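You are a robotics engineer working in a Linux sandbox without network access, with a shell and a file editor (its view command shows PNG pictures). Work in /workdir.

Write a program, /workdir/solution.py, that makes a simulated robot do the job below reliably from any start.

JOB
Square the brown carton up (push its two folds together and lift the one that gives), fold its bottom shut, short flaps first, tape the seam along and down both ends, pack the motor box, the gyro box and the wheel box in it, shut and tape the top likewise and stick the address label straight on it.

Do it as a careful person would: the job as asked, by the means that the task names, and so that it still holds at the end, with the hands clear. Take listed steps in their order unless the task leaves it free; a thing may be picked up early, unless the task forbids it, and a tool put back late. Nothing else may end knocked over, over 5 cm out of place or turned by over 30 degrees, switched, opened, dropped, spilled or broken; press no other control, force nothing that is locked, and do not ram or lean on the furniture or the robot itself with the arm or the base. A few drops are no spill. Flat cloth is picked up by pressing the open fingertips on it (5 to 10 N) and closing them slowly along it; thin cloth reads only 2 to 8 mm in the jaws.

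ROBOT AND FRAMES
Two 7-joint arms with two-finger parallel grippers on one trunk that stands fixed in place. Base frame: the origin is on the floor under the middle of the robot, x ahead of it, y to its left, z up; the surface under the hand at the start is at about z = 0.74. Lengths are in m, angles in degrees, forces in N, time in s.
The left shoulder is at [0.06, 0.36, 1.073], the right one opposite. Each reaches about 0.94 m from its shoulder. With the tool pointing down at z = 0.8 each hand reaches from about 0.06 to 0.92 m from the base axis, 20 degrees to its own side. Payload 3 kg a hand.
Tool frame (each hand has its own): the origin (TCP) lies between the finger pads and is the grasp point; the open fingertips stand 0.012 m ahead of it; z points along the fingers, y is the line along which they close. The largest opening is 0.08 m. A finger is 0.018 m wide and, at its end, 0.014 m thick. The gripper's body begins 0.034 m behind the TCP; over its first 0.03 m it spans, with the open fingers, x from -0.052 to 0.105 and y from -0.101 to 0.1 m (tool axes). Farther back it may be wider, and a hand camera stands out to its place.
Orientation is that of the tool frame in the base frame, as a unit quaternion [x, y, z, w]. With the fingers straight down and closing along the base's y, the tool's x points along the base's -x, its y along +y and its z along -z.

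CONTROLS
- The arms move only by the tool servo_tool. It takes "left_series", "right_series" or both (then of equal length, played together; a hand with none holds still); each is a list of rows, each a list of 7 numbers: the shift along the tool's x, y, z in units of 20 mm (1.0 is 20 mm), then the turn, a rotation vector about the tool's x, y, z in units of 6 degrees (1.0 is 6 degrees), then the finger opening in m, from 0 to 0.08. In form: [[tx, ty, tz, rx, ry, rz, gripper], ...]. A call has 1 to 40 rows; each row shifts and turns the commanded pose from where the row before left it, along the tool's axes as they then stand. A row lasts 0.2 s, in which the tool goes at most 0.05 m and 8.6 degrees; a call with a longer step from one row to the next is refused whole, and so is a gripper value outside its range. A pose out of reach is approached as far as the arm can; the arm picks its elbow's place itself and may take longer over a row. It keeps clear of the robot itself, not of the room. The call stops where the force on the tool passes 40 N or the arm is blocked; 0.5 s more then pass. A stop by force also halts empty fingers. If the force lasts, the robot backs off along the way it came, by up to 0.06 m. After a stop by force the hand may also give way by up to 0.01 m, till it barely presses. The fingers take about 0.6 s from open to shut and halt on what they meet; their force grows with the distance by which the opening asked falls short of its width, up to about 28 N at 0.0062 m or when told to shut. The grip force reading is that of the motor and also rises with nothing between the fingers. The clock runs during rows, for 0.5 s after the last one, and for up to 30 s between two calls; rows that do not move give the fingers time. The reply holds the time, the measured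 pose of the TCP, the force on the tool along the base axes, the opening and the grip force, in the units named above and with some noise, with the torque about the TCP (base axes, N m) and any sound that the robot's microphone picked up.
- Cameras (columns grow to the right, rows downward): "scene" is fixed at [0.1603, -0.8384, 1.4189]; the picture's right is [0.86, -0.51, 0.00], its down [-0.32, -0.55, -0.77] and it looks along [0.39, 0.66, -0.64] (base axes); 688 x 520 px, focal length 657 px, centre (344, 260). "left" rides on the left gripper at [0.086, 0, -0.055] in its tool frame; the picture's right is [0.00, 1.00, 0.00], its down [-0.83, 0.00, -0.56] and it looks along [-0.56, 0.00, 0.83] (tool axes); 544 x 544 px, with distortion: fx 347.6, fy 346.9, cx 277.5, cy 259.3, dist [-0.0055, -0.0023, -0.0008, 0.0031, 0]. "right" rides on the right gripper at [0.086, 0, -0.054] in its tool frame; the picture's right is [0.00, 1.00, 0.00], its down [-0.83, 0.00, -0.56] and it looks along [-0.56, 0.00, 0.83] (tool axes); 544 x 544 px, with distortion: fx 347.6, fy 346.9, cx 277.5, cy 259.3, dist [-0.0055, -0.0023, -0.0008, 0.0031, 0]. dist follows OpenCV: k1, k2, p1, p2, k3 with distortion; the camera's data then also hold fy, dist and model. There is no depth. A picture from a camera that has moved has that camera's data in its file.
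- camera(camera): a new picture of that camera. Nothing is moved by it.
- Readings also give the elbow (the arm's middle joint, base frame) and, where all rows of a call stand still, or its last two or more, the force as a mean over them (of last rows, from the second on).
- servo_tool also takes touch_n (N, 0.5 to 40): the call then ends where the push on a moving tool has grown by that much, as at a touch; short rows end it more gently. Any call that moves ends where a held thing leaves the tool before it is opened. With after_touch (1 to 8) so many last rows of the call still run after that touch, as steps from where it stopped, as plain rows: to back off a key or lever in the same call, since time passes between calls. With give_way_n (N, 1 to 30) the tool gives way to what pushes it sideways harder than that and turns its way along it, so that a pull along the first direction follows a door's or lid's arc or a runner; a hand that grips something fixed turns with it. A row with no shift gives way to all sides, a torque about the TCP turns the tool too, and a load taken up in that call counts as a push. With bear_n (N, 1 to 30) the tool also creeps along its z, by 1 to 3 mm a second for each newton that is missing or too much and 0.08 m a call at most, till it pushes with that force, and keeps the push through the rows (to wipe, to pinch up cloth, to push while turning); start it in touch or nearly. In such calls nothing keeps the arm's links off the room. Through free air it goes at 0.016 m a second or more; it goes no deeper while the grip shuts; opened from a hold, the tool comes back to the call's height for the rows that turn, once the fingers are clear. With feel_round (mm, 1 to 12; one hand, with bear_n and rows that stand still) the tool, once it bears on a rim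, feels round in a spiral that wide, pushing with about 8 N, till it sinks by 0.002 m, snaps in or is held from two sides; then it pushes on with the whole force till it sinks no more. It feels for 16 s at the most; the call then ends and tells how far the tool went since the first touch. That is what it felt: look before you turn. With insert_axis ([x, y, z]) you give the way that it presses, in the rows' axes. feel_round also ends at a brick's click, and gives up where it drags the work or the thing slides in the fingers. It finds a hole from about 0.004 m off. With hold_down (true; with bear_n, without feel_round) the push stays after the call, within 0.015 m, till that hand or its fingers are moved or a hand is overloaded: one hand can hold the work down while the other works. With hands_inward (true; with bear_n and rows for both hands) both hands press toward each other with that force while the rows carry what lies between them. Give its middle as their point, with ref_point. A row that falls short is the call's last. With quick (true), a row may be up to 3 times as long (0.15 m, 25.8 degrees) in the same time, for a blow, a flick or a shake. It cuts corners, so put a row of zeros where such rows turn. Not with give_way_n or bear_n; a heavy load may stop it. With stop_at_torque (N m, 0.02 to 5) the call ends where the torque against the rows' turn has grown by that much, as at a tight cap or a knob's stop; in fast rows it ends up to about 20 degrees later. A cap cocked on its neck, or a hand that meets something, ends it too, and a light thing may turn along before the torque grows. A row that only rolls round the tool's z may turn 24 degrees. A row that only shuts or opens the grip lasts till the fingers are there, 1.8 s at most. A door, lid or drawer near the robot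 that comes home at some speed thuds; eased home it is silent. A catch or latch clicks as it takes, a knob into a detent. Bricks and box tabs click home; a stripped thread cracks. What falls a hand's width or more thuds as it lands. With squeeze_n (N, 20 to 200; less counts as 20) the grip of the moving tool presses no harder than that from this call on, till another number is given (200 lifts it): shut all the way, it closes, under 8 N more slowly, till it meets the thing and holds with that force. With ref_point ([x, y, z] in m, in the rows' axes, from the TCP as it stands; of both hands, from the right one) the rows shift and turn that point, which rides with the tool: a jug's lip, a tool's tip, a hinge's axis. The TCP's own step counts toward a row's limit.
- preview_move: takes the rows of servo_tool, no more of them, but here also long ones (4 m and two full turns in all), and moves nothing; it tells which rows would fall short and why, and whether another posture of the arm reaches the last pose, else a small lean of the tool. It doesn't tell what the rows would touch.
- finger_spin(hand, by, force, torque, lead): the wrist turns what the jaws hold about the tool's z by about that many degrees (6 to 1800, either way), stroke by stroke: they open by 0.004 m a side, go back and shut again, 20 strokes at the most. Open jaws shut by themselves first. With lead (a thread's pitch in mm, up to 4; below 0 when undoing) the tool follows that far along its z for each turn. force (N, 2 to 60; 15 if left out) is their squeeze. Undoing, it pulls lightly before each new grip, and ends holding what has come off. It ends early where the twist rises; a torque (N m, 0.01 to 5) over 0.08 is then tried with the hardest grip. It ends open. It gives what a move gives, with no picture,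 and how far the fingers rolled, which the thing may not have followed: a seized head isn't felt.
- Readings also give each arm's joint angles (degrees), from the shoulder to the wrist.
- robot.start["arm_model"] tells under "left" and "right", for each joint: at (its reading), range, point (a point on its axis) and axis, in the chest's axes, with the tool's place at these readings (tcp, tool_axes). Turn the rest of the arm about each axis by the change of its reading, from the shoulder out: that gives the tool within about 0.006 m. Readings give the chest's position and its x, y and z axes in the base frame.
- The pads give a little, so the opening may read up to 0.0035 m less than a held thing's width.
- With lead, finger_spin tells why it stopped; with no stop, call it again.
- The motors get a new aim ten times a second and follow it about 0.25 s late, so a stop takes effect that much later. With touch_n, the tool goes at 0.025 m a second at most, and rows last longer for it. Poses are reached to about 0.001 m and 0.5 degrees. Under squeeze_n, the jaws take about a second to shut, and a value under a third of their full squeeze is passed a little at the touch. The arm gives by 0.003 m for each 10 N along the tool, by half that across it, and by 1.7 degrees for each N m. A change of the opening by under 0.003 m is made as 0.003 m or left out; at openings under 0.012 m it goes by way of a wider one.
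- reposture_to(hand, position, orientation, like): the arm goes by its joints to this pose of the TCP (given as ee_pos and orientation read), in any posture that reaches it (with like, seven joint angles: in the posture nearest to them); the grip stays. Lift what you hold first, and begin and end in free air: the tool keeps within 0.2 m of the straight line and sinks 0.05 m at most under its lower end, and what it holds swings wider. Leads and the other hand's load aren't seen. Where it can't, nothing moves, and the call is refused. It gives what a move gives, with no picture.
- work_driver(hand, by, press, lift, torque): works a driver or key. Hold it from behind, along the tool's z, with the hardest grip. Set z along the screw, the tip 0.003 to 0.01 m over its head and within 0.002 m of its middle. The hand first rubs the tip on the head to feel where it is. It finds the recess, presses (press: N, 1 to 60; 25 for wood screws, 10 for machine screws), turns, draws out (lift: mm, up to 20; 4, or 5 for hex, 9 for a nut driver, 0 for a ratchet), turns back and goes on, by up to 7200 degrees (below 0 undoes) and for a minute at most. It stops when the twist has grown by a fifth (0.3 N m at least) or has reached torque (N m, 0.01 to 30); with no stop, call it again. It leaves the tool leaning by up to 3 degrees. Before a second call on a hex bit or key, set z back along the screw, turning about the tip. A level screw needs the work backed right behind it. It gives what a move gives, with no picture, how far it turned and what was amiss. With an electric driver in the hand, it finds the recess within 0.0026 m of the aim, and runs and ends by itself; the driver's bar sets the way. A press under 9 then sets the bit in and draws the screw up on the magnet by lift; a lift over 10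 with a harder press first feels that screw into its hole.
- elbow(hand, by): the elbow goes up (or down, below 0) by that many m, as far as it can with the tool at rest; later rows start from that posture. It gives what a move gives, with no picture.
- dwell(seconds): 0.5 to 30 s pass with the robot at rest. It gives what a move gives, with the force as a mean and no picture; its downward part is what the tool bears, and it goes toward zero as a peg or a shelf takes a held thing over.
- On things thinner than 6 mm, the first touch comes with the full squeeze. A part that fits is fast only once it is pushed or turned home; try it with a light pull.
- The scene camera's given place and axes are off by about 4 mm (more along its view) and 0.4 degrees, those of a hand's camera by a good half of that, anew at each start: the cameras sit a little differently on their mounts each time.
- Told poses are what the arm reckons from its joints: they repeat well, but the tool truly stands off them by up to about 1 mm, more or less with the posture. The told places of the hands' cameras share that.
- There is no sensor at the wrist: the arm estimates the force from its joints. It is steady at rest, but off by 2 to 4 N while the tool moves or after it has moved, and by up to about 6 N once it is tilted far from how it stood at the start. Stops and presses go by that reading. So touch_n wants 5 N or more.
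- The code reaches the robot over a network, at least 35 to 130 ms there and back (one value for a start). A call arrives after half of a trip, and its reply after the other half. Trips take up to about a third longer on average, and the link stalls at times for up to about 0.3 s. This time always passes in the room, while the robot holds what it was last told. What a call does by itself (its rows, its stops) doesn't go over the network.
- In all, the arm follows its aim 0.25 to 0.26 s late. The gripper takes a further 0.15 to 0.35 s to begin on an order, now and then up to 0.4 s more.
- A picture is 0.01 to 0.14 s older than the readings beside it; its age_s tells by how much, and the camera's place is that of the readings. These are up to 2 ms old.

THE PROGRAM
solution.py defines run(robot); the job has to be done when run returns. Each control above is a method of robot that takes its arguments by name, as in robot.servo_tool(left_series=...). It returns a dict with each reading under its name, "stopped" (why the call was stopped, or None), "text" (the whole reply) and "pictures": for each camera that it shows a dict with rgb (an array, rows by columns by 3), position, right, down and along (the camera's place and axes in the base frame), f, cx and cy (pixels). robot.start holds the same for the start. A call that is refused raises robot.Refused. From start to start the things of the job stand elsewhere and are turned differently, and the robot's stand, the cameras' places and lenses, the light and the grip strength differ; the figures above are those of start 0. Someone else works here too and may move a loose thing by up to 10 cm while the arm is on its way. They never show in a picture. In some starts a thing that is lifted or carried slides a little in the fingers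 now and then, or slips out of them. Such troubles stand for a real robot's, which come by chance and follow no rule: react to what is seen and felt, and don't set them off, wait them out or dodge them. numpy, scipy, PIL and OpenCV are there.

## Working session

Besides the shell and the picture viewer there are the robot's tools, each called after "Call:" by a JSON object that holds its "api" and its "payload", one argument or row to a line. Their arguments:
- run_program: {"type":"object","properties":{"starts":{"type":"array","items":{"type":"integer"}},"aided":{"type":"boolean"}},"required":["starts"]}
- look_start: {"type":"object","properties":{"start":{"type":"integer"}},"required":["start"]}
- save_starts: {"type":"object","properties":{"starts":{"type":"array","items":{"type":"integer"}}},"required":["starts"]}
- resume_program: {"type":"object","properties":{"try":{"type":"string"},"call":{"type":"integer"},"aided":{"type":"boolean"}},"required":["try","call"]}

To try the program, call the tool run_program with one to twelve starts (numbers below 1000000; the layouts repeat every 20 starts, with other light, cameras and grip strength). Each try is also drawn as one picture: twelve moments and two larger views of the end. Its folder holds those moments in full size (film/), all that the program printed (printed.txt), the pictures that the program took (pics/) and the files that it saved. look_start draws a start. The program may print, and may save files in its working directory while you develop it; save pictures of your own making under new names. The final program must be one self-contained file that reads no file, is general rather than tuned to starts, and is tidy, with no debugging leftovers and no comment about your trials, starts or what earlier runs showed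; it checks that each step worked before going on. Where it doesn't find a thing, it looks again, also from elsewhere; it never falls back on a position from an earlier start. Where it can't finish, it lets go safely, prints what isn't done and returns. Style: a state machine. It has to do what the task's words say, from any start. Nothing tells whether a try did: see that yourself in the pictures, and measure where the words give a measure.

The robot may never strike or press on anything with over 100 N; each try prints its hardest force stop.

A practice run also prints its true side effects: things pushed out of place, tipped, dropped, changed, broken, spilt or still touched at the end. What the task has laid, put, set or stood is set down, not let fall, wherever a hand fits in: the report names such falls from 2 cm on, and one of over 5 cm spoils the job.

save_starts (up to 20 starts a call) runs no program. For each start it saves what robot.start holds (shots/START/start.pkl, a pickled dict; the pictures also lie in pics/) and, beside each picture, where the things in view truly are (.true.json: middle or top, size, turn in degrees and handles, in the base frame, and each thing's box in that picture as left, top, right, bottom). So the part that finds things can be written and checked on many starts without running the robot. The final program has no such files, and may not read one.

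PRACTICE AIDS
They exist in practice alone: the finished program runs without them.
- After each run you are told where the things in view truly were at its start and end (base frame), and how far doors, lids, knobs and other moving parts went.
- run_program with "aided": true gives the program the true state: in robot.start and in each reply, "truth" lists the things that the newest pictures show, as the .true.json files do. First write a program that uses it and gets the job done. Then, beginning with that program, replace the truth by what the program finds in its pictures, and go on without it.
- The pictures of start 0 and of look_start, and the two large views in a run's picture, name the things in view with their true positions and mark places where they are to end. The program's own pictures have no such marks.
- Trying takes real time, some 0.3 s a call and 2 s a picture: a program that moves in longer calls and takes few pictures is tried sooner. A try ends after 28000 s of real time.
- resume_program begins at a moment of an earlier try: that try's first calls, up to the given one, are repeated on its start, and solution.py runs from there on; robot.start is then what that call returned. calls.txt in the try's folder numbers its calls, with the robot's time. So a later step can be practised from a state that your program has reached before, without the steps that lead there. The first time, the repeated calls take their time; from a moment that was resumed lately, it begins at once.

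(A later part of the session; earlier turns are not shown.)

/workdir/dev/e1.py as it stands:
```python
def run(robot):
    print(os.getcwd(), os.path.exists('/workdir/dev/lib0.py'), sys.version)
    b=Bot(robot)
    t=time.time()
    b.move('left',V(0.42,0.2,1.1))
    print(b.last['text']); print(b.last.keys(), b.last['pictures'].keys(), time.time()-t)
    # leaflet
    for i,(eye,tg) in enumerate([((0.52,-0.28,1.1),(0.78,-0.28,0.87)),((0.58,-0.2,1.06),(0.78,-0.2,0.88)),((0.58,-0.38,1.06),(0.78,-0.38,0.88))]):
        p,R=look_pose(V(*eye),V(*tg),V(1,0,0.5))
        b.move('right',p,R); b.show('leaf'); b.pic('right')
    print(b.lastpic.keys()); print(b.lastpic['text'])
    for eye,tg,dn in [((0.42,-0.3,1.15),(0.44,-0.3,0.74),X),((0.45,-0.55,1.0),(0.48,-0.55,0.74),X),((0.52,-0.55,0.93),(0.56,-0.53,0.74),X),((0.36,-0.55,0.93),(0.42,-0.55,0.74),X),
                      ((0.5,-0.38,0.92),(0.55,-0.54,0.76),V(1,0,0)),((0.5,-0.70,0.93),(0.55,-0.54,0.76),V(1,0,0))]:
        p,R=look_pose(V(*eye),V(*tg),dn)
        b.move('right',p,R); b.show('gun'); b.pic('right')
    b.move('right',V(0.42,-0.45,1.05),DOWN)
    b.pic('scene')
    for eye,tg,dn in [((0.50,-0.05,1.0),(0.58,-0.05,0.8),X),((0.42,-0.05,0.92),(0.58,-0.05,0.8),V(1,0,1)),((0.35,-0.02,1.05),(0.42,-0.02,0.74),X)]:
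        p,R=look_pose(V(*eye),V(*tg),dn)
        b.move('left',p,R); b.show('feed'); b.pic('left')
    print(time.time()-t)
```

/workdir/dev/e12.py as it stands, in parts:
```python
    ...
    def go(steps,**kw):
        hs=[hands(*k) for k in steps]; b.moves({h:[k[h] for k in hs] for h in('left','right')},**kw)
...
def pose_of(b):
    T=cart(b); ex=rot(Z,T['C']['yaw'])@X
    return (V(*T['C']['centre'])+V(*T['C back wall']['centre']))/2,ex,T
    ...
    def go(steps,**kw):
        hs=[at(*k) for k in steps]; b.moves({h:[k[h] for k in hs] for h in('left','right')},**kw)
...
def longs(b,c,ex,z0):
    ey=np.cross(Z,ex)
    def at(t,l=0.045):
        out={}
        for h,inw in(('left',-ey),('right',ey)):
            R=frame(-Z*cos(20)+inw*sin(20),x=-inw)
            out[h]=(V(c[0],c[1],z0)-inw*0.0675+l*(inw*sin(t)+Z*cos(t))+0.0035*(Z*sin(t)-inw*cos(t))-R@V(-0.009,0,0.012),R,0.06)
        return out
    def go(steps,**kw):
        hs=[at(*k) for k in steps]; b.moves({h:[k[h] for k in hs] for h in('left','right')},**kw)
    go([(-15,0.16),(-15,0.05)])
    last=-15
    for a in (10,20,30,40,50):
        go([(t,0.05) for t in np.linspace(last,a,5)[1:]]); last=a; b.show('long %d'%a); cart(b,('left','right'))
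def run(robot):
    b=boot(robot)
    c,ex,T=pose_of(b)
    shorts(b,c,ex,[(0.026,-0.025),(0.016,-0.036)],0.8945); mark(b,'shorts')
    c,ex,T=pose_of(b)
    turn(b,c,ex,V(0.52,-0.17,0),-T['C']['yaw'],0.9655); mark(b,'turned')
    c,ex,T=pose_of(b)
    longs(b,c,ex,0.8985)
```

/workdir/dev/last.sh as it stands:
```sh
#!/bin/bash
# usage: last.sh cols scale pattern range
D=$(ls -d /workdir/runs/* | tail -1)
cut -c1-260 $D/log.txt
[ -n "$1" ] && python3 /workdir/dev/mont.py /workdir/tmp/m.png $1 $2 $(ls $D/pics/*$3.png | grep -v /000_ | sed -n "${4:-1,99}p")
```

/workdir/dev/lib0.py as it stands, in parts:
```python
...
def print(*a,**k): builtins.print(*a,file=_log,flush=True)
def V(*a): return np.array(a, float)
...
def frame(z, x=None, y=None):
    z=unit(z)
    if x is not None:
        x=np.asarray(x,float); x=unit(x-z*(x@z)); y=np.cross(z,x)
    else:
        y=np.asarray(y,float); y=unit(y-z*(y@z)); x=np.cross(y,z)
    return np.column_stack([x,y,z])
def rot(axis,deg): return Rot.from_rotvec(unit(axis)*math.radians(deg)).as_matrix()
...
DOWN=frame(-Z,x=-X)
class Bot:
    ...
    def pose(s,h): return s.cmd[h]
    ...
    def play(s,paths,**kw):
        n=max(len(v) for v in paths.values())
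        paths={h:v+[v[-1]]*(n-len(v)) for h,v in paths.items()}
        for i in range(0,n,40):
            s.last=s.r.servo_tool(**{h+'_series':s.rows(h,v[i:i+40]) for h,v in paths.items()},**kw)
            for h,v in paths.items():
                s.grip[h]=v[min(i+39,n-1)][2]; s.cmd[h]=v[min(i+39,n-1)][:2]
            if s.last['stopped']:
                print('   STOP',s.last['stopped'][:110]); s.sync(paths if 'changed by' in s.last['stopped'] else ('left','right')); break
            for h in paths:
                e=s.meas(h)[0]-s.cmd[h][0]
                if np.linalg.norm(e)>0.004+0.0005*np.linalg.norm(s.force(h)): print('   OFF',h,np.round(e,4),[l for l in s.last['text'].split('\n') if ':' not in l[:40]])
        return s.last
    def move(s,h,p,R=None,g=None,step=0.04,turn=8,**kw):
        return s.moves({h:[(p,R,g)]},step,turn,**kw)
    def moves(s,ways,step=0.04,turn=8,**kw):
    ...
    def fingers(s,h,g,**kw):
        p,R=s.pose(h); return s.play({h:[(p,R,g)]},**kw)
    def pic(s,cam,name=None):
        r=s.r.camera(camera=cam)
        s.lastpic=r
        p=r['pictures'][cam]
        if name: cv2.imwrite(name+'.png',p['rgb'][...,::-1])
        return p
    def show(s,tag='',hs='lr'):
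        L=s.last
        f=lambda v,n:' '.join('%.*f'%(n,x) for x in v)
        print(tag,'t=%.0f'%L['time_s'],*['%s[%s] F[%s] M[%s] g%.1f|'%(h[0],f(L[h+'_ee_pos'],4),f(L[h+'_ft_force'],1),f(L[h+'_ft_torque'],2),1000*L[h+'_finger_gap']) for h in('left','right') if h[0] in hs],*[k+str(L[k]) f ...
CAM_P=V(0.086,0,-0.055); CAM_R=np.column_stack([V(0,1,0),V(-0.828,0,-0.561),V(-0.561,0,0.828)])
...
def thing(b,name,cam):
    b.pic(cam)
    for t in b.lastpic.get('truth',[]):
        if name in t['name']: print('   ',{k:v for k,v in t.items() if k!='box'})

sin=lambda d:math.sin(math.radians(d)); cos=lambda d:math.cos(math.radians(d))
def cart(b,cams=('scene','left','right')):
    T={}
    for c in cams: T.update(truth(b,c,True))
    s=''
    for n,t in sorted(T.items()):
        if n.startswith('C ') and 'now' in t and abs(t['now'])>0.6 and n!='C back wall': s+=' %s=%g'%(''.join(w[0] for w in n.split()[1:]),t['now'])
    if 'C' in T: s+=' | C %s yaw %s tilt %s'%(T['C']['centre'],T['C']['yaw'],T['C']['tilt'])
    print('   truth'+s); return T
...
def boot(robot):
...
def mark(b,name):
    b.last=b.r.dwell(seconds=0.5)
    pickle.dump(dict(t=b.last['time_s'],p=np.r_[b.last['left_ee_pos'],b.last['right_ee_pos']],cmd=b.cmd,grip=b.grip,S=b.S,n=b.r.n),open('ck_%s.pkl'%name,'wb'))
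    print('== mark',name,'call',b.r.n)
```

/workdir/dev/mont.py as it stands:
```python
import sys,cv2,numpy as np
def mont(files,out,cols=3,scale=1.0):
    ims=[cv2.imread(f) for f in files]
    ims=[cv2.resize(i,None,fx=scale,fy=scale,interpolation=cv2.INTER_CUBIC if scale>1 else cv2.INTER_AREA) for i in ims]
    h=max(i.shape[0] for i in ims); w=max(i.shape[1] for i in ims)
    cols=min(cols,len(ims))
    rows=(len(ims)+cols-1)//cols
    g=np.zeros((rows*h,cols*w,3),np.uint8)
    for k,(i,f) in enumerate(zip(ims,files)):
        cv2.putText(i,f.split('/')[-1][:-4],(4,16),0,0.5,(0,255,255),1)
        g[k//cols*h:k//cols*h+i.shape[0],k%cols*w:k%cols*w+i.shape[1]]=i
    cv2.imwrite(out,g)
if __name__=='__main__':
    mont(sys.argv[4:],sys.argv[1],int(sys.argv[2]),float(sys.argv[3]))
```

```bash
cd /workdir; python3 - <<'EOF'
s=open('dev/e12.py').read()
s=s[:s.index('def run(')]
s=s.replace("for a in (10,20,30,40,50):","for a in (50,75,93):").replace("np.linspace(last,a,5)","np.linspace(last,a,9)")
s+='''    go([(t,0.05) for t in np.linspace(last,30,9)[1:]]); go([(20,0.15)]); cart(b,('left','right'))
ROLLER=V(0.194,-0.033,0.0)
G2T=np.diag([-1.,1,-1])
def gunR(a,m=-X):  # lean a: handle backward positive
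    u=-Z*cos(a)+m*sin(a); v=-Z*sin(a)-m*cos(a)
    return np.column_stack([u,v,np.cross(u,v)])
def gun_at(c,a,m=-X):
    G=gunR(a,m); return c-G@ROLLER,G@G2T,None
def get_gun(b,c,yaw):
    Rg=rot(Z,yaw); g=V(c[0],c[1],0.769)-Rg@V(0.0523,0.0173,0); R=Rg@G2T
    b.moves({'right':[(g+0.3*Z,R,0.05),(g+0.05*Z,R,0.05)]}); b.move('right',g,R,step=0.02)
    b.fingers('right',0); b.show('grip','r')
    b.move('right',g+0.05*Z,R,step=0.02); b.move('right',g+0.33*Z); thing(b,'gun','right')
def run(robot):
    b=boot(robot)
    c,ex,T=pose_of(b)
    longs(b,c,ex,0.8985); mark(b,'creased')
    c,ex,T=pose_of(b); R=frame(-Z,x=-ex); p=V(c[0],c[1],0.902+0.012)-ex*0.07
    b.moves({'right':[(V(0.52,-0.42,1.1),DOWN,0.05)],'left':[(V(0.45,0,1.05),DOWN,0.05)]})
    b.moves({'left':[(p+0.08*Z,R,0.05)]}); b.move('left',p-0.007*Z,step=0.006); b.show('hold','l'); cart(b,('left','right'))
    get_gun(b,(0.59,-0.449),-9)
    far=V(c[0],c[1],0.902)+ex*0.0985
    b.moves({'right':[gun_at(far+0.1*Z+0.04*ex-0.2*Y,30,-ex),gun_at(far+0.1*Z+0.04*ex,30,-ex),gun_at(far-0.05*Z+0.025*ex,30,-ex)]}); b.show('ready'); cart(b,('scene','left','right'))
    b.S.update(c=c,ex=ex); mark(b,'ready')
    b.moves({'right':[gun_at(far-0.05*Z+0.007*ex,30,-ex)]},step=0.003); b.show('press')
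    b.moves({'right':[gun_at(far+0.007*ex,30,-ex)]},step=0.005); b.show('up'); b.pic('scene')
    b.moves({'right':[gun_at(far+0.008*(ex*cos(t)+Z*sin(t)),30,-ex) for t in range(15,91,15)]},step=0.005); b.show('corner')
    for k in (1,2,3):
        b.moves({'right':[gun_at(far+0.008*Z-0.025*k*ex,30,-ex)]},step=0.005); b.show('top'); print(b.last['text'][:200] if k==3 else '')
    cart(b); mark(b,'half')
'''
open('dev/e13.py','w').write(s)
EOF
cat dev/lib0.py dev/e13.py > solution.py
```

```text
(no output)
```

Call:
{"api": "resume_program", "payload": {
  "try": "019_start6",
  "call": 101,
  "aided": true
}}

```text
start 6: the program ran to its end; ended at 171 s after 48 calls; force stops 0; side effects: parcel back bottom is still touched; parcel front bottom is still touched; parcel gun is still touched; picture: runs/020_start6/film.png
truly, at the start (base frame, m): brown carton middle [0.498, -0.112, 0.742], turned -95.0 degrees; motor box middle [0.377, 0.095, 0.758], turned -157.0 degrees; brown carton inside top [0.46, -0.108, 0.811], turned -95.0 degrees; gyro box middle [0.496, 0.084, 0.753], turned 31.0 degrees; wheel box middle [0.512, 0.195, 0.755], turned -133.0 degrees; address label middle [0.63, 0.109, 0.815], turned -59.0 degrees; label feeder middle [0.663, 0.128, 0.777], turned -59.0 degrees; brown carton back wall middle [0.486, -0.246, 0.75], turned to 178.0 degrees (shut 90.0, open 0.0); brown carton right wall middle [0.483, -0.274, 0.744], turned to 2.0 degrees (shut 90.0, open 0.0); brown carton back bottom flap middle [0.407, -0.238, 0.75], turned to 0.0 degrees (shut 90.0, open 0.0); brown carton right bottom flap middle [0.408, -0.266, 0.744], turned to -0.0 degrees (shut 90.0, open 0.0); brown carton back top flap middle [0.564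, -0.253, 0.75], turned to 0.0 degrees (shut 90.0, open 0.0); brown carton right top flap middle [0.558, -0.28, 0.744], turned to -0.0 degrees (shut 90.0, open 0.0); brown carton front bottom flap middle [0.42, -0.104, 0.742], turned to 0.0 degrees (shut 90.0, open 0.0); brown carton left wall middle [0.501, -0.084, 0.748], turned to 2.0 degrees (shut 90.0, open 0.0); brown carton front top flap middle [0.577, -0.119, 0.742], turned to 0.0 degrees (shut 90.0, open 0.0)
truly, at the end (base frame, m): brown carton middle [0.519, -0.237, 0.853], turned 0.0 degrees; motor box middle [0.377, 0.095, 0.758], turned -157.0 degrees; brown carton inside top [0.519, -0.168, 0.892], turned 0.0 degrees; address label middle [0.63, 0.116, 0.815], turned -61.0 degrees; brown carton left bottom flap middle [0.457, -0.168, 0.894], turned to 89.9 degrees (shut 90.0, open 0.0); brown carton left wall middle [0.423, -0.168, 0.853], turned to 89.0 degrees (shut 90.0, open 0.0); brown carton front bottom flap middle [0.519, -0.203, 0.897], turned to 90.2 degrees (shut 90.0, open 0.0); brown carton back bottom flap middle [0.521, -0.133, 0.897], turned to 90.2 degrees (shut 90.0, open 0.0); red tape gun middle [0.657, -0.168, 1.006], turned 180.0 degrees; brown carton back wall middle [0.521, -0.098, 0.853], turned to 91.0 degrees (shut 90.0, open 0.0); brown carton right bottom flap middle [0.583, -0.167, 0.888], turned to 99.2 degrees (shut 90.0, open 0.0); brown carton left top flap middle [0.423, -0.168, 0.778], turned to -0.0 degrees (shut 90.0, open 0.0); brown carton front top flap middle [0.519, -0.236, 0.774], turned to 1.1 degrees (shut 90.0, open 0.0); brown carton right wall middle [0.617, -0.167, 0.853], turned to 89.0 degrees (shut 90.0, open 0.0); brown carton right top flap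 middle [0.617, -0.167, 0.778], turned to -0.0 degrees (shut 90.0, open 0.0); carton leaflet middle [0.874, -0.14, 0.873], turned -90.0 degrees
truly, parts that move: brown carton back wall turns from 90 (shut) to 0 (open) degrees: 178 at the start, 90.6 to 178 on the way, 91 at the end; brown carton right wall turns from 90 (shut) to 0 (open) degrees: 2 at the start, 2 to 89.4 on the way, 89 at the end; brown carton back bottom flap turns from 90 (shut) to 0 (open) degrees: 0 at the start, 0 to 90.2 on the way, 90.2 at the end; brown carton right bottom flap turns from 90 (shut) to 0 (open) degrees: -0 at the start, -0 to 167.6 on the way, 99.2 at the end; brown carton back top flap turns from 90 (shut) to 0 (open) degrees: 0 at the start, 0 to 0.9 on the way, 0.4 at the end; brown carton right top flap turns from 90 (shut) to 0 (open) degrees: -0 at the start, -0 to -0 on the way, -0 at the end; brown carton front bottom flap turns from 90 (shut) to 0 (open) degrees: 0 at the start, -1.6 to 90.4 on the way, 90.2 at the end; brown carton left wall turns from 90 (shut) to 0 (open) degrees: 2 at the start, 2 to 89.4 on the way, 89 at the end
```

```bash
cd /workdir; dev/last.sh | sed 's/ M\[[^]]*\]//g' | cut -c1-200; D=$(ls -d runs/* | tail -1); python3 dev/mont.py tmp/m.png 3 0.8 $(ls $D/pics/*.png | tail -3)
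```

```text
resumed /workdir/runs/019_start6/ck_turned.pkl
   truth btf=0.8 ftf=1.1 lbf=84.7 lw=87.1 rbf=99.2 rw=87.1 | C [0.519, -0.239, 0.853] yaw 0.0 tilt 90
long 50 t=124 l[0.5227 -0.1255 0.9437] F[-0.4 5.4 1.9] g59.7| r[0.5223 -0.2144 0.9428] F[-0.1 -8.5 2.4] g60.1|
   truth bbf=48.4 btf=0.9 fbf=46.1 ftf=1 lbf=87.7 lw=88.3 rbf=99.2 rw=88.3 | C [0.52, -0.237, 0.853] yaw 0.0 tilt 90
long 75 t=127 l[0.5232 -0.1369 0.9270] F[0.5 6.0 5.3] g59.7| r[0.5222 -0.2032 0.9257] F[-3.4 -6.8 5.1] g60.1|
   truth bbf=69.3 btf=0.7 fbf=69.3 ftf=1.2 lbf=88.9 lw=88.1 rbf=99.2 | C [0.52, -0.237, 0.853] yaw 0.0 tilt 90
long 93 t=129 l[0.5235 -0.1385 0.9147] F[-2.2 12.7 10.4] g59.7| r[0.5224 -0.2017 0.9135] F[-3.1 -11.7 11.9] g60.1|
   truth bbf=88.7 fbf=90.4 ftf=1.6 lbf=90 lw=88.1 rbf=99.2 | C [0.52, -0.238, 0.853] yaw 0.0 tilt 90
   truth bbf=44.6 fbf=45.6 ftf=1.5 lbf=88 lw=88 rbf=99.2 rw=88 | C [0.52, -0.238, 0.853] yaw 0.0 tilt 90
== mark creased call 119
   truth bbf=44.6 fbf=45.6 ftf=1.5 lbf=88 lw=88 rbf=99.2 rw=88 | C [0.52, -0.238, 0.853] yaw 0.0 tilt 90
hold t=142 l[0.4522 -0.1714 0.9133] F[1.9 -0.5 11.1] g49.1|
   truth bbf=87.9 fbf=87 ftf=1.2 lbf=89.5 lw=88 rbf=99.2 rw=88 | C [0.52, -0.237, 0.853] yaw 0.0 tilt 90
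grip t=148 r[0.5340 -0.4572 0.7683] F[-2.1 -0.8 -0.2] g21.8|
    {'name': 'red tape gun', 'centre': [0.589, -0.448, 1.099], 'size': [0.307, 0.125, 0.058], 'yaw': -9.0, 'tilt': 0, 'foot_top_z': [1.068, 1.129], 'handles': [[0.494, -0.451, 1.099]]}
ready t=157 l[0.4520 -0.1713 0.9120] F[-0.1 -0.3 9.7] g49.1| r[0.7701 -0.1686 1.0027] F[-1.1 -0.6 -6.7] g21.8|
   truth bbf=89.3 fbf=88.6 ftf=1.1 lbf=89.6 lw=88 rbf=99.2 rw=88 | C [0.52, -0.237, 0.853] yaw 0.0 tilt 90
== mark ready call 138
press t=160 l[0.4513 -0.1713 0.9123] F[-1.6 0.1 9.2] g49.5| r[0.7536 -0.1694 1.0040] F[4.3 0.0 -5.9] g21.8|
up t=163 l[0.4513 -0.1714 0.9122] F[-1.3 -0.1 8.9] g49.5| r[0.7534 -0.1687 1.0540] F[2.3 -0.5 -5.4] g21.8| heardrip, rip
corner t=165 l[0.4515 -0.1713 0.9120] F[-0.4 -0.5 7.9] g49.5| r[0.7459 -0.1686 1.0628] F[2.9 -0.8 -3.1] g21.8| heardrip
top t=166 l[0.4514 -0.1713 0.9114] F[-0.1 -0.4 7.4] g49.5| r[0.7202 -0.1680 1.0615] F[-0.4 -2.0 -0.7] g21.8| heardrip

top t=168 l[0.4514 -0.1713 0.9114] F[0.1 -0.4 7.2] g49.5| r[0.6949 -0.1680 1.0609] F[0.7 -0.6 -0.9] g21.8| heardrip

top t=169 l[0.4514 -0.1713 0.9114] F[0.0 -0.3 7.3] g49.5| r[0.6707 -0.1681 1.0609] F[-0.1 -0.9 -0.7] g21.8| heardrip
time_s: 169.3
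left_ee_pos: [0.4514, -0.1713, 0.9114]
left_orientation: [-0.001, 1.0, -0.001, 0.001]
left_ft_force: [0.0, -0.3, 7.3]
left_ft_torque: [0.18, 0.11, 0.09]
left_finger_gap: 0.0495
left_fing
   truth bbf=90.2 fbf=90.2 ftf=1.1 lbf=89.9 lw=89 rbf=99.2 rw=89 | C [0.519, -0.237, 0.853] yaw 0.0 tilt 90
== mark half call 149
```

View /workdir/tmp/m.png

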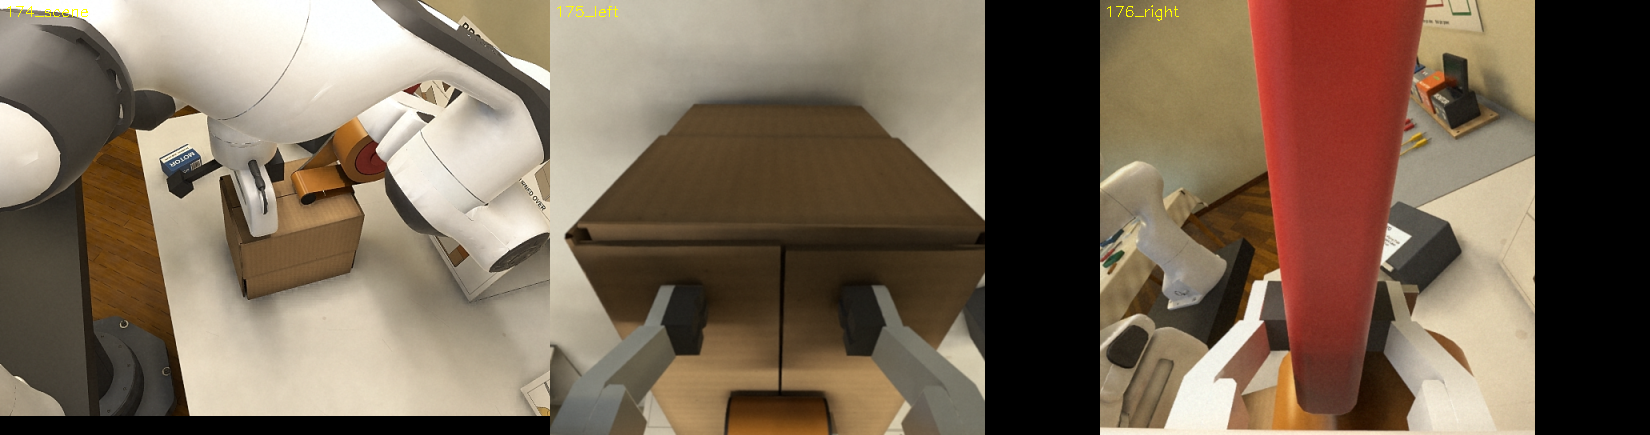

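```bash
cd /workdir; sed -i "s/\*\[k+str(L\[k\]) for k in L if 'sound' in k or 'hear' in k\]/*[repr(L[k]) for k in L if 'sound' in k or 'hear' in k]/; s/' %s\[%s\] F/'%s[%s] F/" dev/lib0.py; python3 - <<'EOF'
s=open('/workdir/dev/e13.py').read()
s=s[:s.index('def run(')]
s+='''
def run(robot):
    b=boot(robot); c,ex=b.S['c'],b.S['ex']; ey=np.cross(Z,ex)
    p,R=b.pose('left')
    b.move('left',p+0.06*Z,step=0.01); b.show('left up'); cart(b,('left',))
    R=frame(-Z*cos(35)-ey*sin(35),x=ey); q=V(c[0],c[1],0.902)+ey*0.058-R@V(0.009,0,0.012)
    b.moves({'left':[(p+0.06*Z+0.15*ey,None,0.08),(q+0.04*Z+0.08*ey,R,0.08),(q+0.01*Z,R,0.08)]}); b.move('left',q-0.007*Z,step=0.005); b.show('hold')
    far=V(c[0],c[1],0.902)+ex*0.0985; near=far-0.197*ex
    b.moves({'right':[gun_at(near+0.008*Z+0.02*ex,0,-ex),gun_at(near+0.008*Z,-45,-ex)]},step=0.01,turn=4); b.show('end'); print(b.last['right_joint angles'])
    b.moves({'right':[gun_at(near+0.008*(-ex*sin(t)+Z*cos(t)),-45-t/9,-ex) for t in range(15,91,15)]},step=0.005); b.show('corner')
    for k in (1,2):
        b.moves({'right':[gun_at(near-0.007*ex-0.0275*k*Z,-55,-ex)]},step=0.005); b.show('down')
    print(b.last['right_joint angles']); cart(b); mark(b,'down')
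    for a in (-48,-42,-36,-30,-24,-18):
        b.moves({'right':[gun_at(near-0.007*ex-0.055*Z,a,-ex)]},turn=2); b.show('tilt %d'%a,'r')
    b.pic('scene')
    for k in range(1,5):
        b.moves({'right':[gun_at(near-(0.007+0.01*k)*ex-0.055*Z,a,-ex)]},step=0.005); b.show('away','r')
    cart(b)
'''
open('/workdir/dev/e14.py','w').write(s)
EOF
cat dev/lib0.py dev/e14.py > solution.py
```

```text
(no output)
```

Call:
{"api": "resume_program", "payload": {
  "try": "020_start6",
  "call": 149,
  "aided": true
}}

```text
start 6: the program ran to its end; ended at 206 s after 26 calls; force stops 1, the hardest at 42 N; side effects: parcel back bottom is still touched; parcel gun is still touched; picture: runs/021_start6/film.png
truly, at the start (base frame, m): brown carton middle [0.498, -0.112, 0.742], turned -95.0 degrees; motor box middle [0.377, 0.095, 0.758], turned -157.0 degrees; brown carton inside top [0.46, -0.108, 0.811], turned -95.0 degrees; gyro box middle [0.496, 0.084, 0.753], turned 31.0 degrees; wheel box middle [0.512, 0.195, 0.755], turned -133.0 degrees; address label middle [0.63, 0.109, 0.815], turned -59.0 degrees; label feeder middle [0.663, 0.128, 0.777], turned -59.0 degrees; brown carton back wall middle [0.486, -0.246, 0.75], turned to 178.0 degrees (shut 90.0, open 0.0); brown carton right wall middle [0.483, -0.274, 0.744], turned to 2.0 degrees (shut 90.0, open 0.0); brown carton back bottom flap middle [0.407, -0.238, 0.75], turned to 0.0 degrees (shut 90.0, open 0.0); brown carton right bottom flap middle [0.408, -0.266, 0.744], turned to -0.0 degrees (shut 90.0, open 0.0); brown carton back top flap middle [0.564, -0.253, 0.75], turned to 0.0 degrees (shut 90.0, open 0.0); brown carton right top flap middle [0.558, -0.28, 0.744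], turned to -0.0 degrees (shut 90.0, open 0.0); brown carton front bottom flap middle [0.42, -0.104, 0.742], turned to 0.0 degrees (shut 90.0, open 0.0); brown carton left wall middle [0.501, -0.084, 0.748], turned to 2.0 degrees (shut 90.0, open 0.0); brown carton front top flap middle [0.577, -0.119, 0.742], turned to 0.0 degrees (shut 90.0, open 0.0)
truly, at the end (base frame, m): brown carton middle [0.52, -0.237, 0.853], turned 0.0 degrees; brown carton back bottom flap middle [0.521, -0.133, 0.897], turned to 90.5 degrees (shut 90.0, open 0.0); brown carton back wall middle [0.521, -0.099, 0.853], turned to 91.0 degrees (shut 90.0, open 0.0); red tape gun middle [0.438, -0.167, 1.052], turned 1.0 degrees; brown carton right bottom flap middle [0.583, -0.167, 0.888], turned to 99.1 degrees (shut 90.0, open 0.0); brown carton left bottom flap middle [0.458, -0.169, 0.893], turned to 91.1 degrees (shut 90.0, open 0.0); brown carton front bottom flap middle [0.519, -0.203, 0.897], turned to 90.4 degrees (shut 90.0, open 0.0); brown carton right wall middle [0.617, -0.167, 0.853], turned to 89.0 degrees (shut 90.0, open 0.0); brown carton left wall middle [0.424, -0.168, 0.853], turned to 89.0 degrees (shut 90.0, open 0.0); brown carton back top flap middle [0.521, -0.099, 0.774], turned to 0.5 degrees (shut 90.0, open 0.0); brown carton right top flap middle [0.617, -0.168, 0.778], turned to -0.0 degrees (shut 90.0, open 0.0); brown carton left top flap middle [0.424, -0.168, 0.778], turned to -0.0 degrees (shut 90.0, open 0.0); brown carton front top flap middle [0.52, -0.237, 0.774], turned to 1.1 degrees (shut 90.0, open 0.0); label feeder middle [0.663, 0.134, 0.777], turned -61.0 degrees; carton leaflet middle [0.874, -0.14, 0.873], turned -90.0 degrees
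truly, parts that move: brown carton back wall turns from 90 (shut) to 0 (open) degrees: 178 at the start, 91 to 178 on the way, 91 at the end; brown carton right wall turns from 90 (shut) to 0 (open) degrees: 2 at the start, 2 to 89 on the way, 89 at the end; brown carton back bottom flap turns from 90 (shut) to 0 (open) degrees: 0 at the start, 0 to 90.5 on the way, 90.5 at the end; brown carton right bottom flap turns from 90 (shut) to 0 (open) degrees: -0 at the start, -0 to 99.2 on the way, 99.1 at the end; brown carton back top flap turns from 90 (shut) to 0 (open) degrees: 0 at the start, 0 to 0.9 on the way, 0.5 at the end; brown carton right top flap turns from 90 (shut) to 0 (open) degrees: -0 at the start, -0 to -0 on the way, -0 at the end; brown carton front bottom flap turns from 90 (shut) to 0 (open) degrees: 0 at the start, 0 to 90.4 on the way, 90.4 at the end; brown carton left wall turns from 90 (shut) to 0 (open) degrees: 2 at the start, 2 to 89 on the way, 89 at the end
```

```bash
cd /workdir; dev/last.sh | cut -c1-220; D=$(ls -d runs/* | tail -1); python3 dev/mont.py tmp/m.png 3 0.8 $(ls $D/pics/*scene.png | tail -3)
```

```text
resumed /workdir/runs/020_start6/ck_half.pkl
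left up t=172 l[0.4523 -0.1705 0.9682] F[0.5 -0.3 -0.6] M[-0.07 0.03 0.11] g49.5| r[0.6706 -0.1683 1.0606] F[-0.3 -0.7 -1.2] M[0.54 0.69 -0.40] g21.8|
   truth bbf=90.2 fbf=90.2 ftf=0.9 lbf=89.9 lw=89 rbf=99.2 rw=89 | C [0.519, -0.237, 0.853] yaw 0.0 tilt 90
hold t=178 l[0.5217 -0.1135 0.9144] F[-2.2 1.0 6.5] M[-0.20 -0.05 0.14] g79.6| r[0.6702 -0.1684 1.0609] F[-1.7 -0.5 -2.3] M[0.48 0.77 -0.70] g21.8|
   STOP stopped in row 27 (right hand): the force on the tool passed its limit at 42 N (the readings are from after th
end t=184 l[0.5220 -0.1136 0.9146] F[-0.8 2.4 1.4] M[-0.16 -0.09 0.28] g79.6| r[0.4267 -0.1677 1.1072] F[-2.8 0.0 0.8] M[0.26 0.35 -0.75] g21.8| 'rip, rip, rip, rip'
[-0.7, -16.6, -2.0, 154.3, 87.9, 91.6, 29.3]
   OFF right [0.0428 0.0016 0.0314] ['right hand out of reach, approached as far as the arm can: row 25 (row 25: joint 4 at its end (1 is at the shoulder); short by 0.006 m and 1.0 degrees)', "right joints allow a turn a
corner t=190 l[0.5220 -0.1133 0.9144] F[-1.2 1.4 3.6] M[-0.22 -0.07 0.15] g79.6| r[0.3183 -0.1669 1.0717] F[-1.9 -1.5 3.2] M[0.66 -0.04 -0.64] g21.8| 'rip, rip'
   OFF right [0.0394 0.0013 0.0326] ["right joints allow a turn about the tool's z of: [0.0, 0.0]"]
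down t=192 l[0.5219 -0.1133 0.9144] F[-0.5 1.0 3.3] M[-0.22 -0.02 0.06] g79.6| r[0.3159 -0.1672 1.0454] F[-3.4 -1.1 8.1] M[0.41 -1.11 -0.47] g25.4| 'rip'
   OFF right [0.0367 0.0013 0.0463] ['right hand out of reach, approached as far as the arm can: row 4 (row 4: joint 4 at its end (1 is at the shoulder); short by 0.005 m and 0.0 degrees)', "right joints allow a turn abo
down t=193 l[0.5220 -0.1134 0.9144] F[-0.7 1.5 3.6] M[-0.20 -0.01 0.12] g79.6| r[0.3132 -0.1672 1.0316] F[-3.2 -2.2 7.6] M[0.48 -1.22 -0.46] g27.3|
[-27.7, -26.9, 24.4, 173.9, 90.4, 102.4, -15.6]
   truth bbf=90.3 btf=0.8 fbf=90.3 ftf=0.8 lbf=90 lw=89 rbf=99.1 rw=89 | C [0.52, -0.237, 0.853] yaw 0.0 tilt 90
== mark down call 161
   OFF right [0.0396 0.0016 0.043 ] ["right joints allow a turn about the tool's z of: [120.0, -200.0]"]
tilt -48 t=196 r[0.3340 -0.1669 1.0443] F[-4.5 -0.4 8.8] M[0.40 -1.35 -0.68] g28.1| 'rip'
   OFF right [0.0415 0.0019 0.0399] ["right joints allow a turn about the tool's z of: [110.0, -210.0]"]
tilt -42 t=197 r[0.3527 -0.1666 1.0532] F[-4.3 -1.3 9.8] M[0.38 -1.36 -0.70] g28.9|
   OFF right [0.044  0.002  0.0367] ["right joints allow a turn about the tool's z of: [100.0, -210.0]"]
tilt -36 t=198 r[0.3732 -0.1665 1.0600] F[-3.5 -0.6 12.3] M[0.51 -1.80 -0.82] g30.0| 'rip'
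   OFF right [0.0446 0.0024 0.0334] ["right joints allow a turn about the tool's z of: [100.0, -220.0]"]
tilt -30 t=199 r[0.3927 -0.1661 1.0649] F[-4.6 -1.3 16.9] M[0.41 -1.69 -0.66] g31.6| 'rip'
   OFF right [0.0458 0.0026 0.0314] ["right joints allow a turn about the tool's z of: [90.0, -230.0]"]
tilt -24 t=200 r[0.4135 -0.1659 1.0691] F[-3.4 0.1 19.8] M[0.32 -1.83 -0.72] g33.5|
   OFF right [0.0466 0.0025 0.0318] ["right joints allow a turn about the tool's z of: [90.0, -230.0]"]
tilt -18 t=201 r[0.4345 -0.1660 1.0735] F[-7.0 -2.0 35.9] M[0.13 -2.81 -0.75] g34.3| 'rip'
   OFF right [0.0482 0.0022 0.0308] ["right joints allow a turn about the tool's z of: [90.0, -230.0]"]
away t=202 r[0.4261 -0.1663 1.0725] F[1.1 -1.8 25.0] M[0.39 -2.97 -0.57] g34.3|
   OFF right [0.0481 0.0022 0.0316] ["right joints allow a turn about the tool's z of: [80.0, -230.0]"]
away t=204 r[0.4160 -0.1663 1.0733] F[1.4 -1.0 20.7] M[0.52 -2.61 -0.75] g34.3| 'rip'
   OFF right [0.0479 0.0019 0.0328] ["right joints allow a turn about the tool's z of: [80.0, -230.0]"]
away t=204 r[0.4058 -0.1666 1.0745] F[1.6 -1.1 18.1] M[0.59 -2.36 -0.41] g34.3| 'rip'
   OFF right [0.0481 0.0017 0.0339] ["right joints allow a turn about the tool's z of: [80.0, -230.0]"]
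away t=205 r[0.3960 -0.1668 1.0756] F[1.1 -0.7 16.2] M[0.68 -1.95 -0.47] g34.7|
   truth bbf=90.5 fbf=90.4 ftf=1.1 lbf=91.1 lw=89 rbf=99.1 rw=89 | C [0.52, -0.237, 0.853] yaw 0.0 tilt 90
```

View /workdir/tmp/m.png

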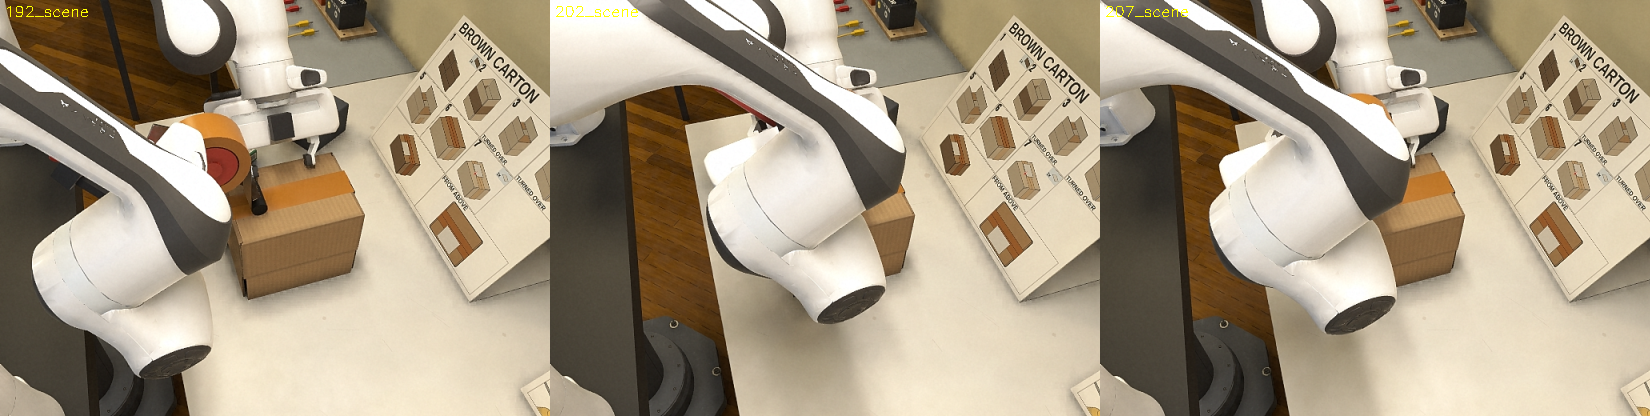

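```bash
cd /workdir; python3 - <<'EOF'
s=open('/workdir/dev/lib0.py').read()
s=s.replace("print('   STOP',s.last['stopped'][:110])","print('   STOP',s.last['stopped'][:60 if 'changed by' in s.last['stopped'] else 600])")
s=s.replace("[l for l in s.last['text'].split('\\n') if ':' not in l[:40]])","[l for l in s.last['text'].split('\\n') if ':' not in l[:40] and 'allow a turn' not in l])")
open('/workdir/dev/lib0.py','w').write(s)
s=open('/workdir/dev/e14.py').read()
s=s[:s.index("    b.moves({'right':[gun_at(near+0.008*Z+0.02*ex")]
s+='''    b.moves({'right':[gun_at(near+0.009*Z+0.06*ex,15,-ex)]},step=0.01,turn=4); b.show('top'); mark(b,'top')
    for a in (5,-5,-10,-15,-20,-25,-30,-35,-40,-45):
        b.moves({'right':[gun_at(near+0.009*Z+0.06*ex,a,-ex)]},step=0.01,turn=4); b.show('a %d'%a)
        if b.last['stopped']: break
    b.pic('scene'); b.pic('left'); b.pic('right')
'''
open('/workdir/dev/e15.py','w').write(s)
EOF
cat dev/lib0.py dev/e15.py > solution.py
```

```text
(no output)
```

Call:
{"api": "resume_program", "payload": {
  "try": "020_start6",
  "call": 149
}}

```text
start 6: the program ran to its end; ended at 194 s after 19 calls; force stops 0; side effects: parcel back bottom is still touched; parcel gun is still touched; picture: runs/022_start6/film.png
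truly, at the start (base frame, m): brown carton middle [0.498, -0.112, 0.742], turned -95.0 degrees; motor box middle [0.377, 0.095, 0.758], turned -157.0 degrees; brown carton inside top [0.46, -0.108, 0.811], turned -95.0 degrees; gyro box middle [0.496, 0.084, 0.753], turned 31.0 degrees; wheel box middle [0.512, 0.195, 0.755], turned -133.0 degrees; address label middle [0.63, 0.109, 0.815], turned -59.0 degrees; label feeder middle [0.663, 0.128, 0.777], turned -59.0 degrees; brown carton back wall middle [0.486, -0.246, 0.75], turned to 178.0 degrees (shut 90.0, open 0.0); brown carton right wall middle [0.483, -0.274, 0.744], turned to 2.0 degrees (shut 90.0, open 0.0); brown carton back bottom flap middle [0.407, -0.238, 0.75], turned to 0.0 degrees (shut 90.0, open 0.0); brown carton right bottom flap middle [0.408, -0.266, 0.744], turned to -0.0 degrees (shut 90.0, open 0.0); brown carton back top flap middle [0.564, -0.253, 0.75], turned to 0.0 degrees (shut 90.0, open 0.0); brown carton right top flap middle [0.558, -0.28, 0.744], turned to -0.0 degrees (shut 90.0, open 0.0); brown carton front bottom flap middle [0.42, -0.104, 0.742], turned to 0.0 degrees (shut 90.0, open 0.0); brown carton left wall middle [0.501, -0.084, 0.748], turned to 2.0 degrees (shut 90.0, open 0.0); brown carton front top flap middle [0.577, -0.119, 0.742], turned to 0.0 degrees (shut 90.0, open 0.0)
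truly, at the end (base frame, m): brown carton middle [0.519, -0.237, 0.853], turned 0.0 degrees; motor box middle [0.377, 0.095, 0.758], turned -157.0 degrees; brown carton inside top [0.519, -0.168, 0.892], turned 0.0 degrees; gyro box middle [0.496, 0.084, 0.753], turned 31.0 degrees; wheel box middle [0.512, 0.195, 0.755], turned -133.0 degrees; brown carton back bottom flap middle [0.521, -0.133, 0.897], turned to 90.2 degrees (shut 90.0, open 0.0); brown carton back wall middle [0.521, -0.099, 0.853], turned to 91.0 degrees (shut 90.0, open 0.0); red tape gun middle [0.418, -0.168, 1.046], turned 0.0 degrees; brown carton right bottom flap middle [0.583, -0.167, 0.888], turned to 99.2 degrees (shut 90.0, open 0.0); brown carton front bottom flap middle [0.519, -0.203, 0.897], turned to 90.2 degrees (shut 90.0, open 0.0); brown carton right wall middle [0.617, -0.167, 0.853], turned to 89.0 degrees (shut 90.0, open 0.0); brown carton left wall middle [0.423, -0.168, 0.853], turned to 89.0 degrees (shut 90.0, open 0.0); brown carton back top flap middle [0.521, -0.099, 0.774], turned to 0.5 degrees (shut 90.0, open 0.0); brown carton right top flap middle [0.617, -0.167, 0.778], turned to -0.0 degrees (shut 90.0, open 0.0); brown carton left top flap middle [0.423, -0.168, 0.778], turned to -0.0 degrees (shut 90.0, open 0.0); brown carton front top flap middle [0.519, -0.236, 0.774], turned to 1.2 degrees (shut 90.0, open 0.0)
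truly, parts that move: brown carton back wall turns from 90 (shut) to 0 (open) degrees: 178 at the start, 91 to 178 on the way, 91 at the end; brown carton right wall turns from 90 (shut) to 0 (open) degrees: 2 at the start, 2 to 89 on the way, 89 at the end; brown carton back bottom flap turns from 90 (shut) to 0 (open) degrees: 0 at the start, 0 to 90.2 on the way, 90.2 at the end; brown carton right bottom flap turns from 90 (shut) to 0 (open) degrees: -0 at the start, -0 to 99.2 on the way, 99.2 at the end; brown carton back top flap turns from 90 (shut) to 0 (open) degrees: 0 at the start, 0 to 0.5 on the way, 0.5 at the end; brown carton right top flap turns from 90 (shut) to 0 (open) degrees: -0 at the start, -0 to -0 on the way, -0 at the end; brown carton front bottom flap turns from 90 (shut) to 0 (open) degrees: 0 at the start, 0 to 90.2 on the way, 90.2 at the end; brown carton left wall turns from 90 (shut) to 0 (open) degrees: 2 at the start, 2 to 89 on the way, 89 at the end
```

```bash
cd /workdir; dev/last.sh | cut -c1-620; D=$(ls -d runs/* | tail -1); python3 dev/mont.py tmp/m.png 3 0.8 $(ls $D/pics/*.png | tail -3)
```

```text
resumed /workdir/runs/020_start6/ck_half.pkl
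left up t=172 l[0.4522 -0.1704 0.9683] F[0.3 -0.4 -0.7] M[-0.05 -0.03 0.06] g49.5| r[0.6706 -0.1683 1.0606] F[0.1 -0.6 -1.1] M[0.52 0.77 -0.47] g21.8|
   truth
hold t=179 l[0.5219 -0.1132 0.9144] F[-1.8 2.3 7.1] M[-0.12 -0.11 0.18] g79.6| r[0.6701 -0.1683 1.0610] F[-2.0 -0.7 -1.3] M[0.38 0.88 -0.67] g21.8|
top t=181 l[0.5219 -0.1134 0.9144] F[-0.7 1.5 6.3] M[-0.13 -0.12 0.15] g79.6| r[0.5644 -0.1678 1.0893] F[-1.0 0.0 -0.8] M[0.70 0.66 -0.63] g21.8| 'rip, rip'
== mark top call 155
a 5 t=184 l[0.5219 -0.1134 0.9144] F[-1.2 1.5 6.7] M[-0.12 -0.12 0.16] g79.6| r[0.5323 -0.1676 1.1018] F[-1.2 0.0 0.0] M[0.65 0.74 -0.56] g21.8|
a -5 t=185 l[0.5219 -0.1133 0.9144] F[-0.7 1.6 6.1] M[-0.13 -0.12 0.12] g79.6| r[0.4985 -0.1676 1.1082] F[-0.4 -1.4 2.8] M[0.53 0.65 -0.52] g21.8|
a -10 t=186 l[0.5219 -0.1134 0.9144] F[-0.8 1.4 6.2] M[-0.13 -0.11 0.17] g79.6| r[0.4821 -0.1678 1.1091] F[-1.7 -1.6 1.5] M[0.74 0.56 -0.61] g21.8|
a -15 t=187 l[0.5219 -0.1134 0.9144] F[-0.5 1.2 6.0] M[-0.13 -0.10 0.22] g79.6| r[0.4641 -0.1677 1.1082] F[-2.3 -0.7 3.4] M[0.78 0.48 -0.58] g21.8|
a -20 t=188 l[0.5220 -0.1134 0.9143] F[-1.2 2.0 7.2] M[-0.13 -0.08 0.18] g79.6| r[0.4472 -0.1675 1.1057] F[-1.0 -1.4 3.2] M[0.61 0.31 -0.49] g21.8|
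a -25 t=189 l[0.5220 -0.1134 0.9144] F[-0.9 1.4 6.5] M[-0.13 -0.10 0.16] g79.6| r[0.4307 -0.1674 1.1020] F[0.0 -1.3 1.2] M[0.56 0.22 -0.42] g21.8|
a -30 t=190 l[0.5220 -0.1134 0.9144] F[-0.9 1.5 6.5] M[-0.13 -0.10 0.19] g79.6| r[0.4140 -0.1677 1.0963] F[-0.2 -1.2 0.0] M[0.49 0.23 -0.49] g21.8|
a -35 t=191 l[0.5220 -0.1134 0.9144] F[-0.9 1.7 6.7] M[-0.14 -0.12 0.13] g79.6| r[0.3982 -0.1675 1.0893] F[-0.8 -0.9 -0.1] M[0.63 0.01 -0.39] g21.8|
a -40 t=192 l[0.5220 -0.1134 0.9144] F[-0.8 1.4 6.5] M[-0.14 -0.10 0.15] g79.6| r[0.3831 -0.1677 1.0811] F[-2.3 -1.6 0.6] M[0.64 0.02 -0.57] g21.8|
a -45 t=193 l[0.5220 -0.1134 0.9144] F[-0.6 1.8 6.4] M[-0.12 -0.11 0.14] g79.6| r[0.3682 -0.1676 1.0719] F[-1.8 -0.6 1.0] M[0.43 0.00 -0.43] g21.8|
```

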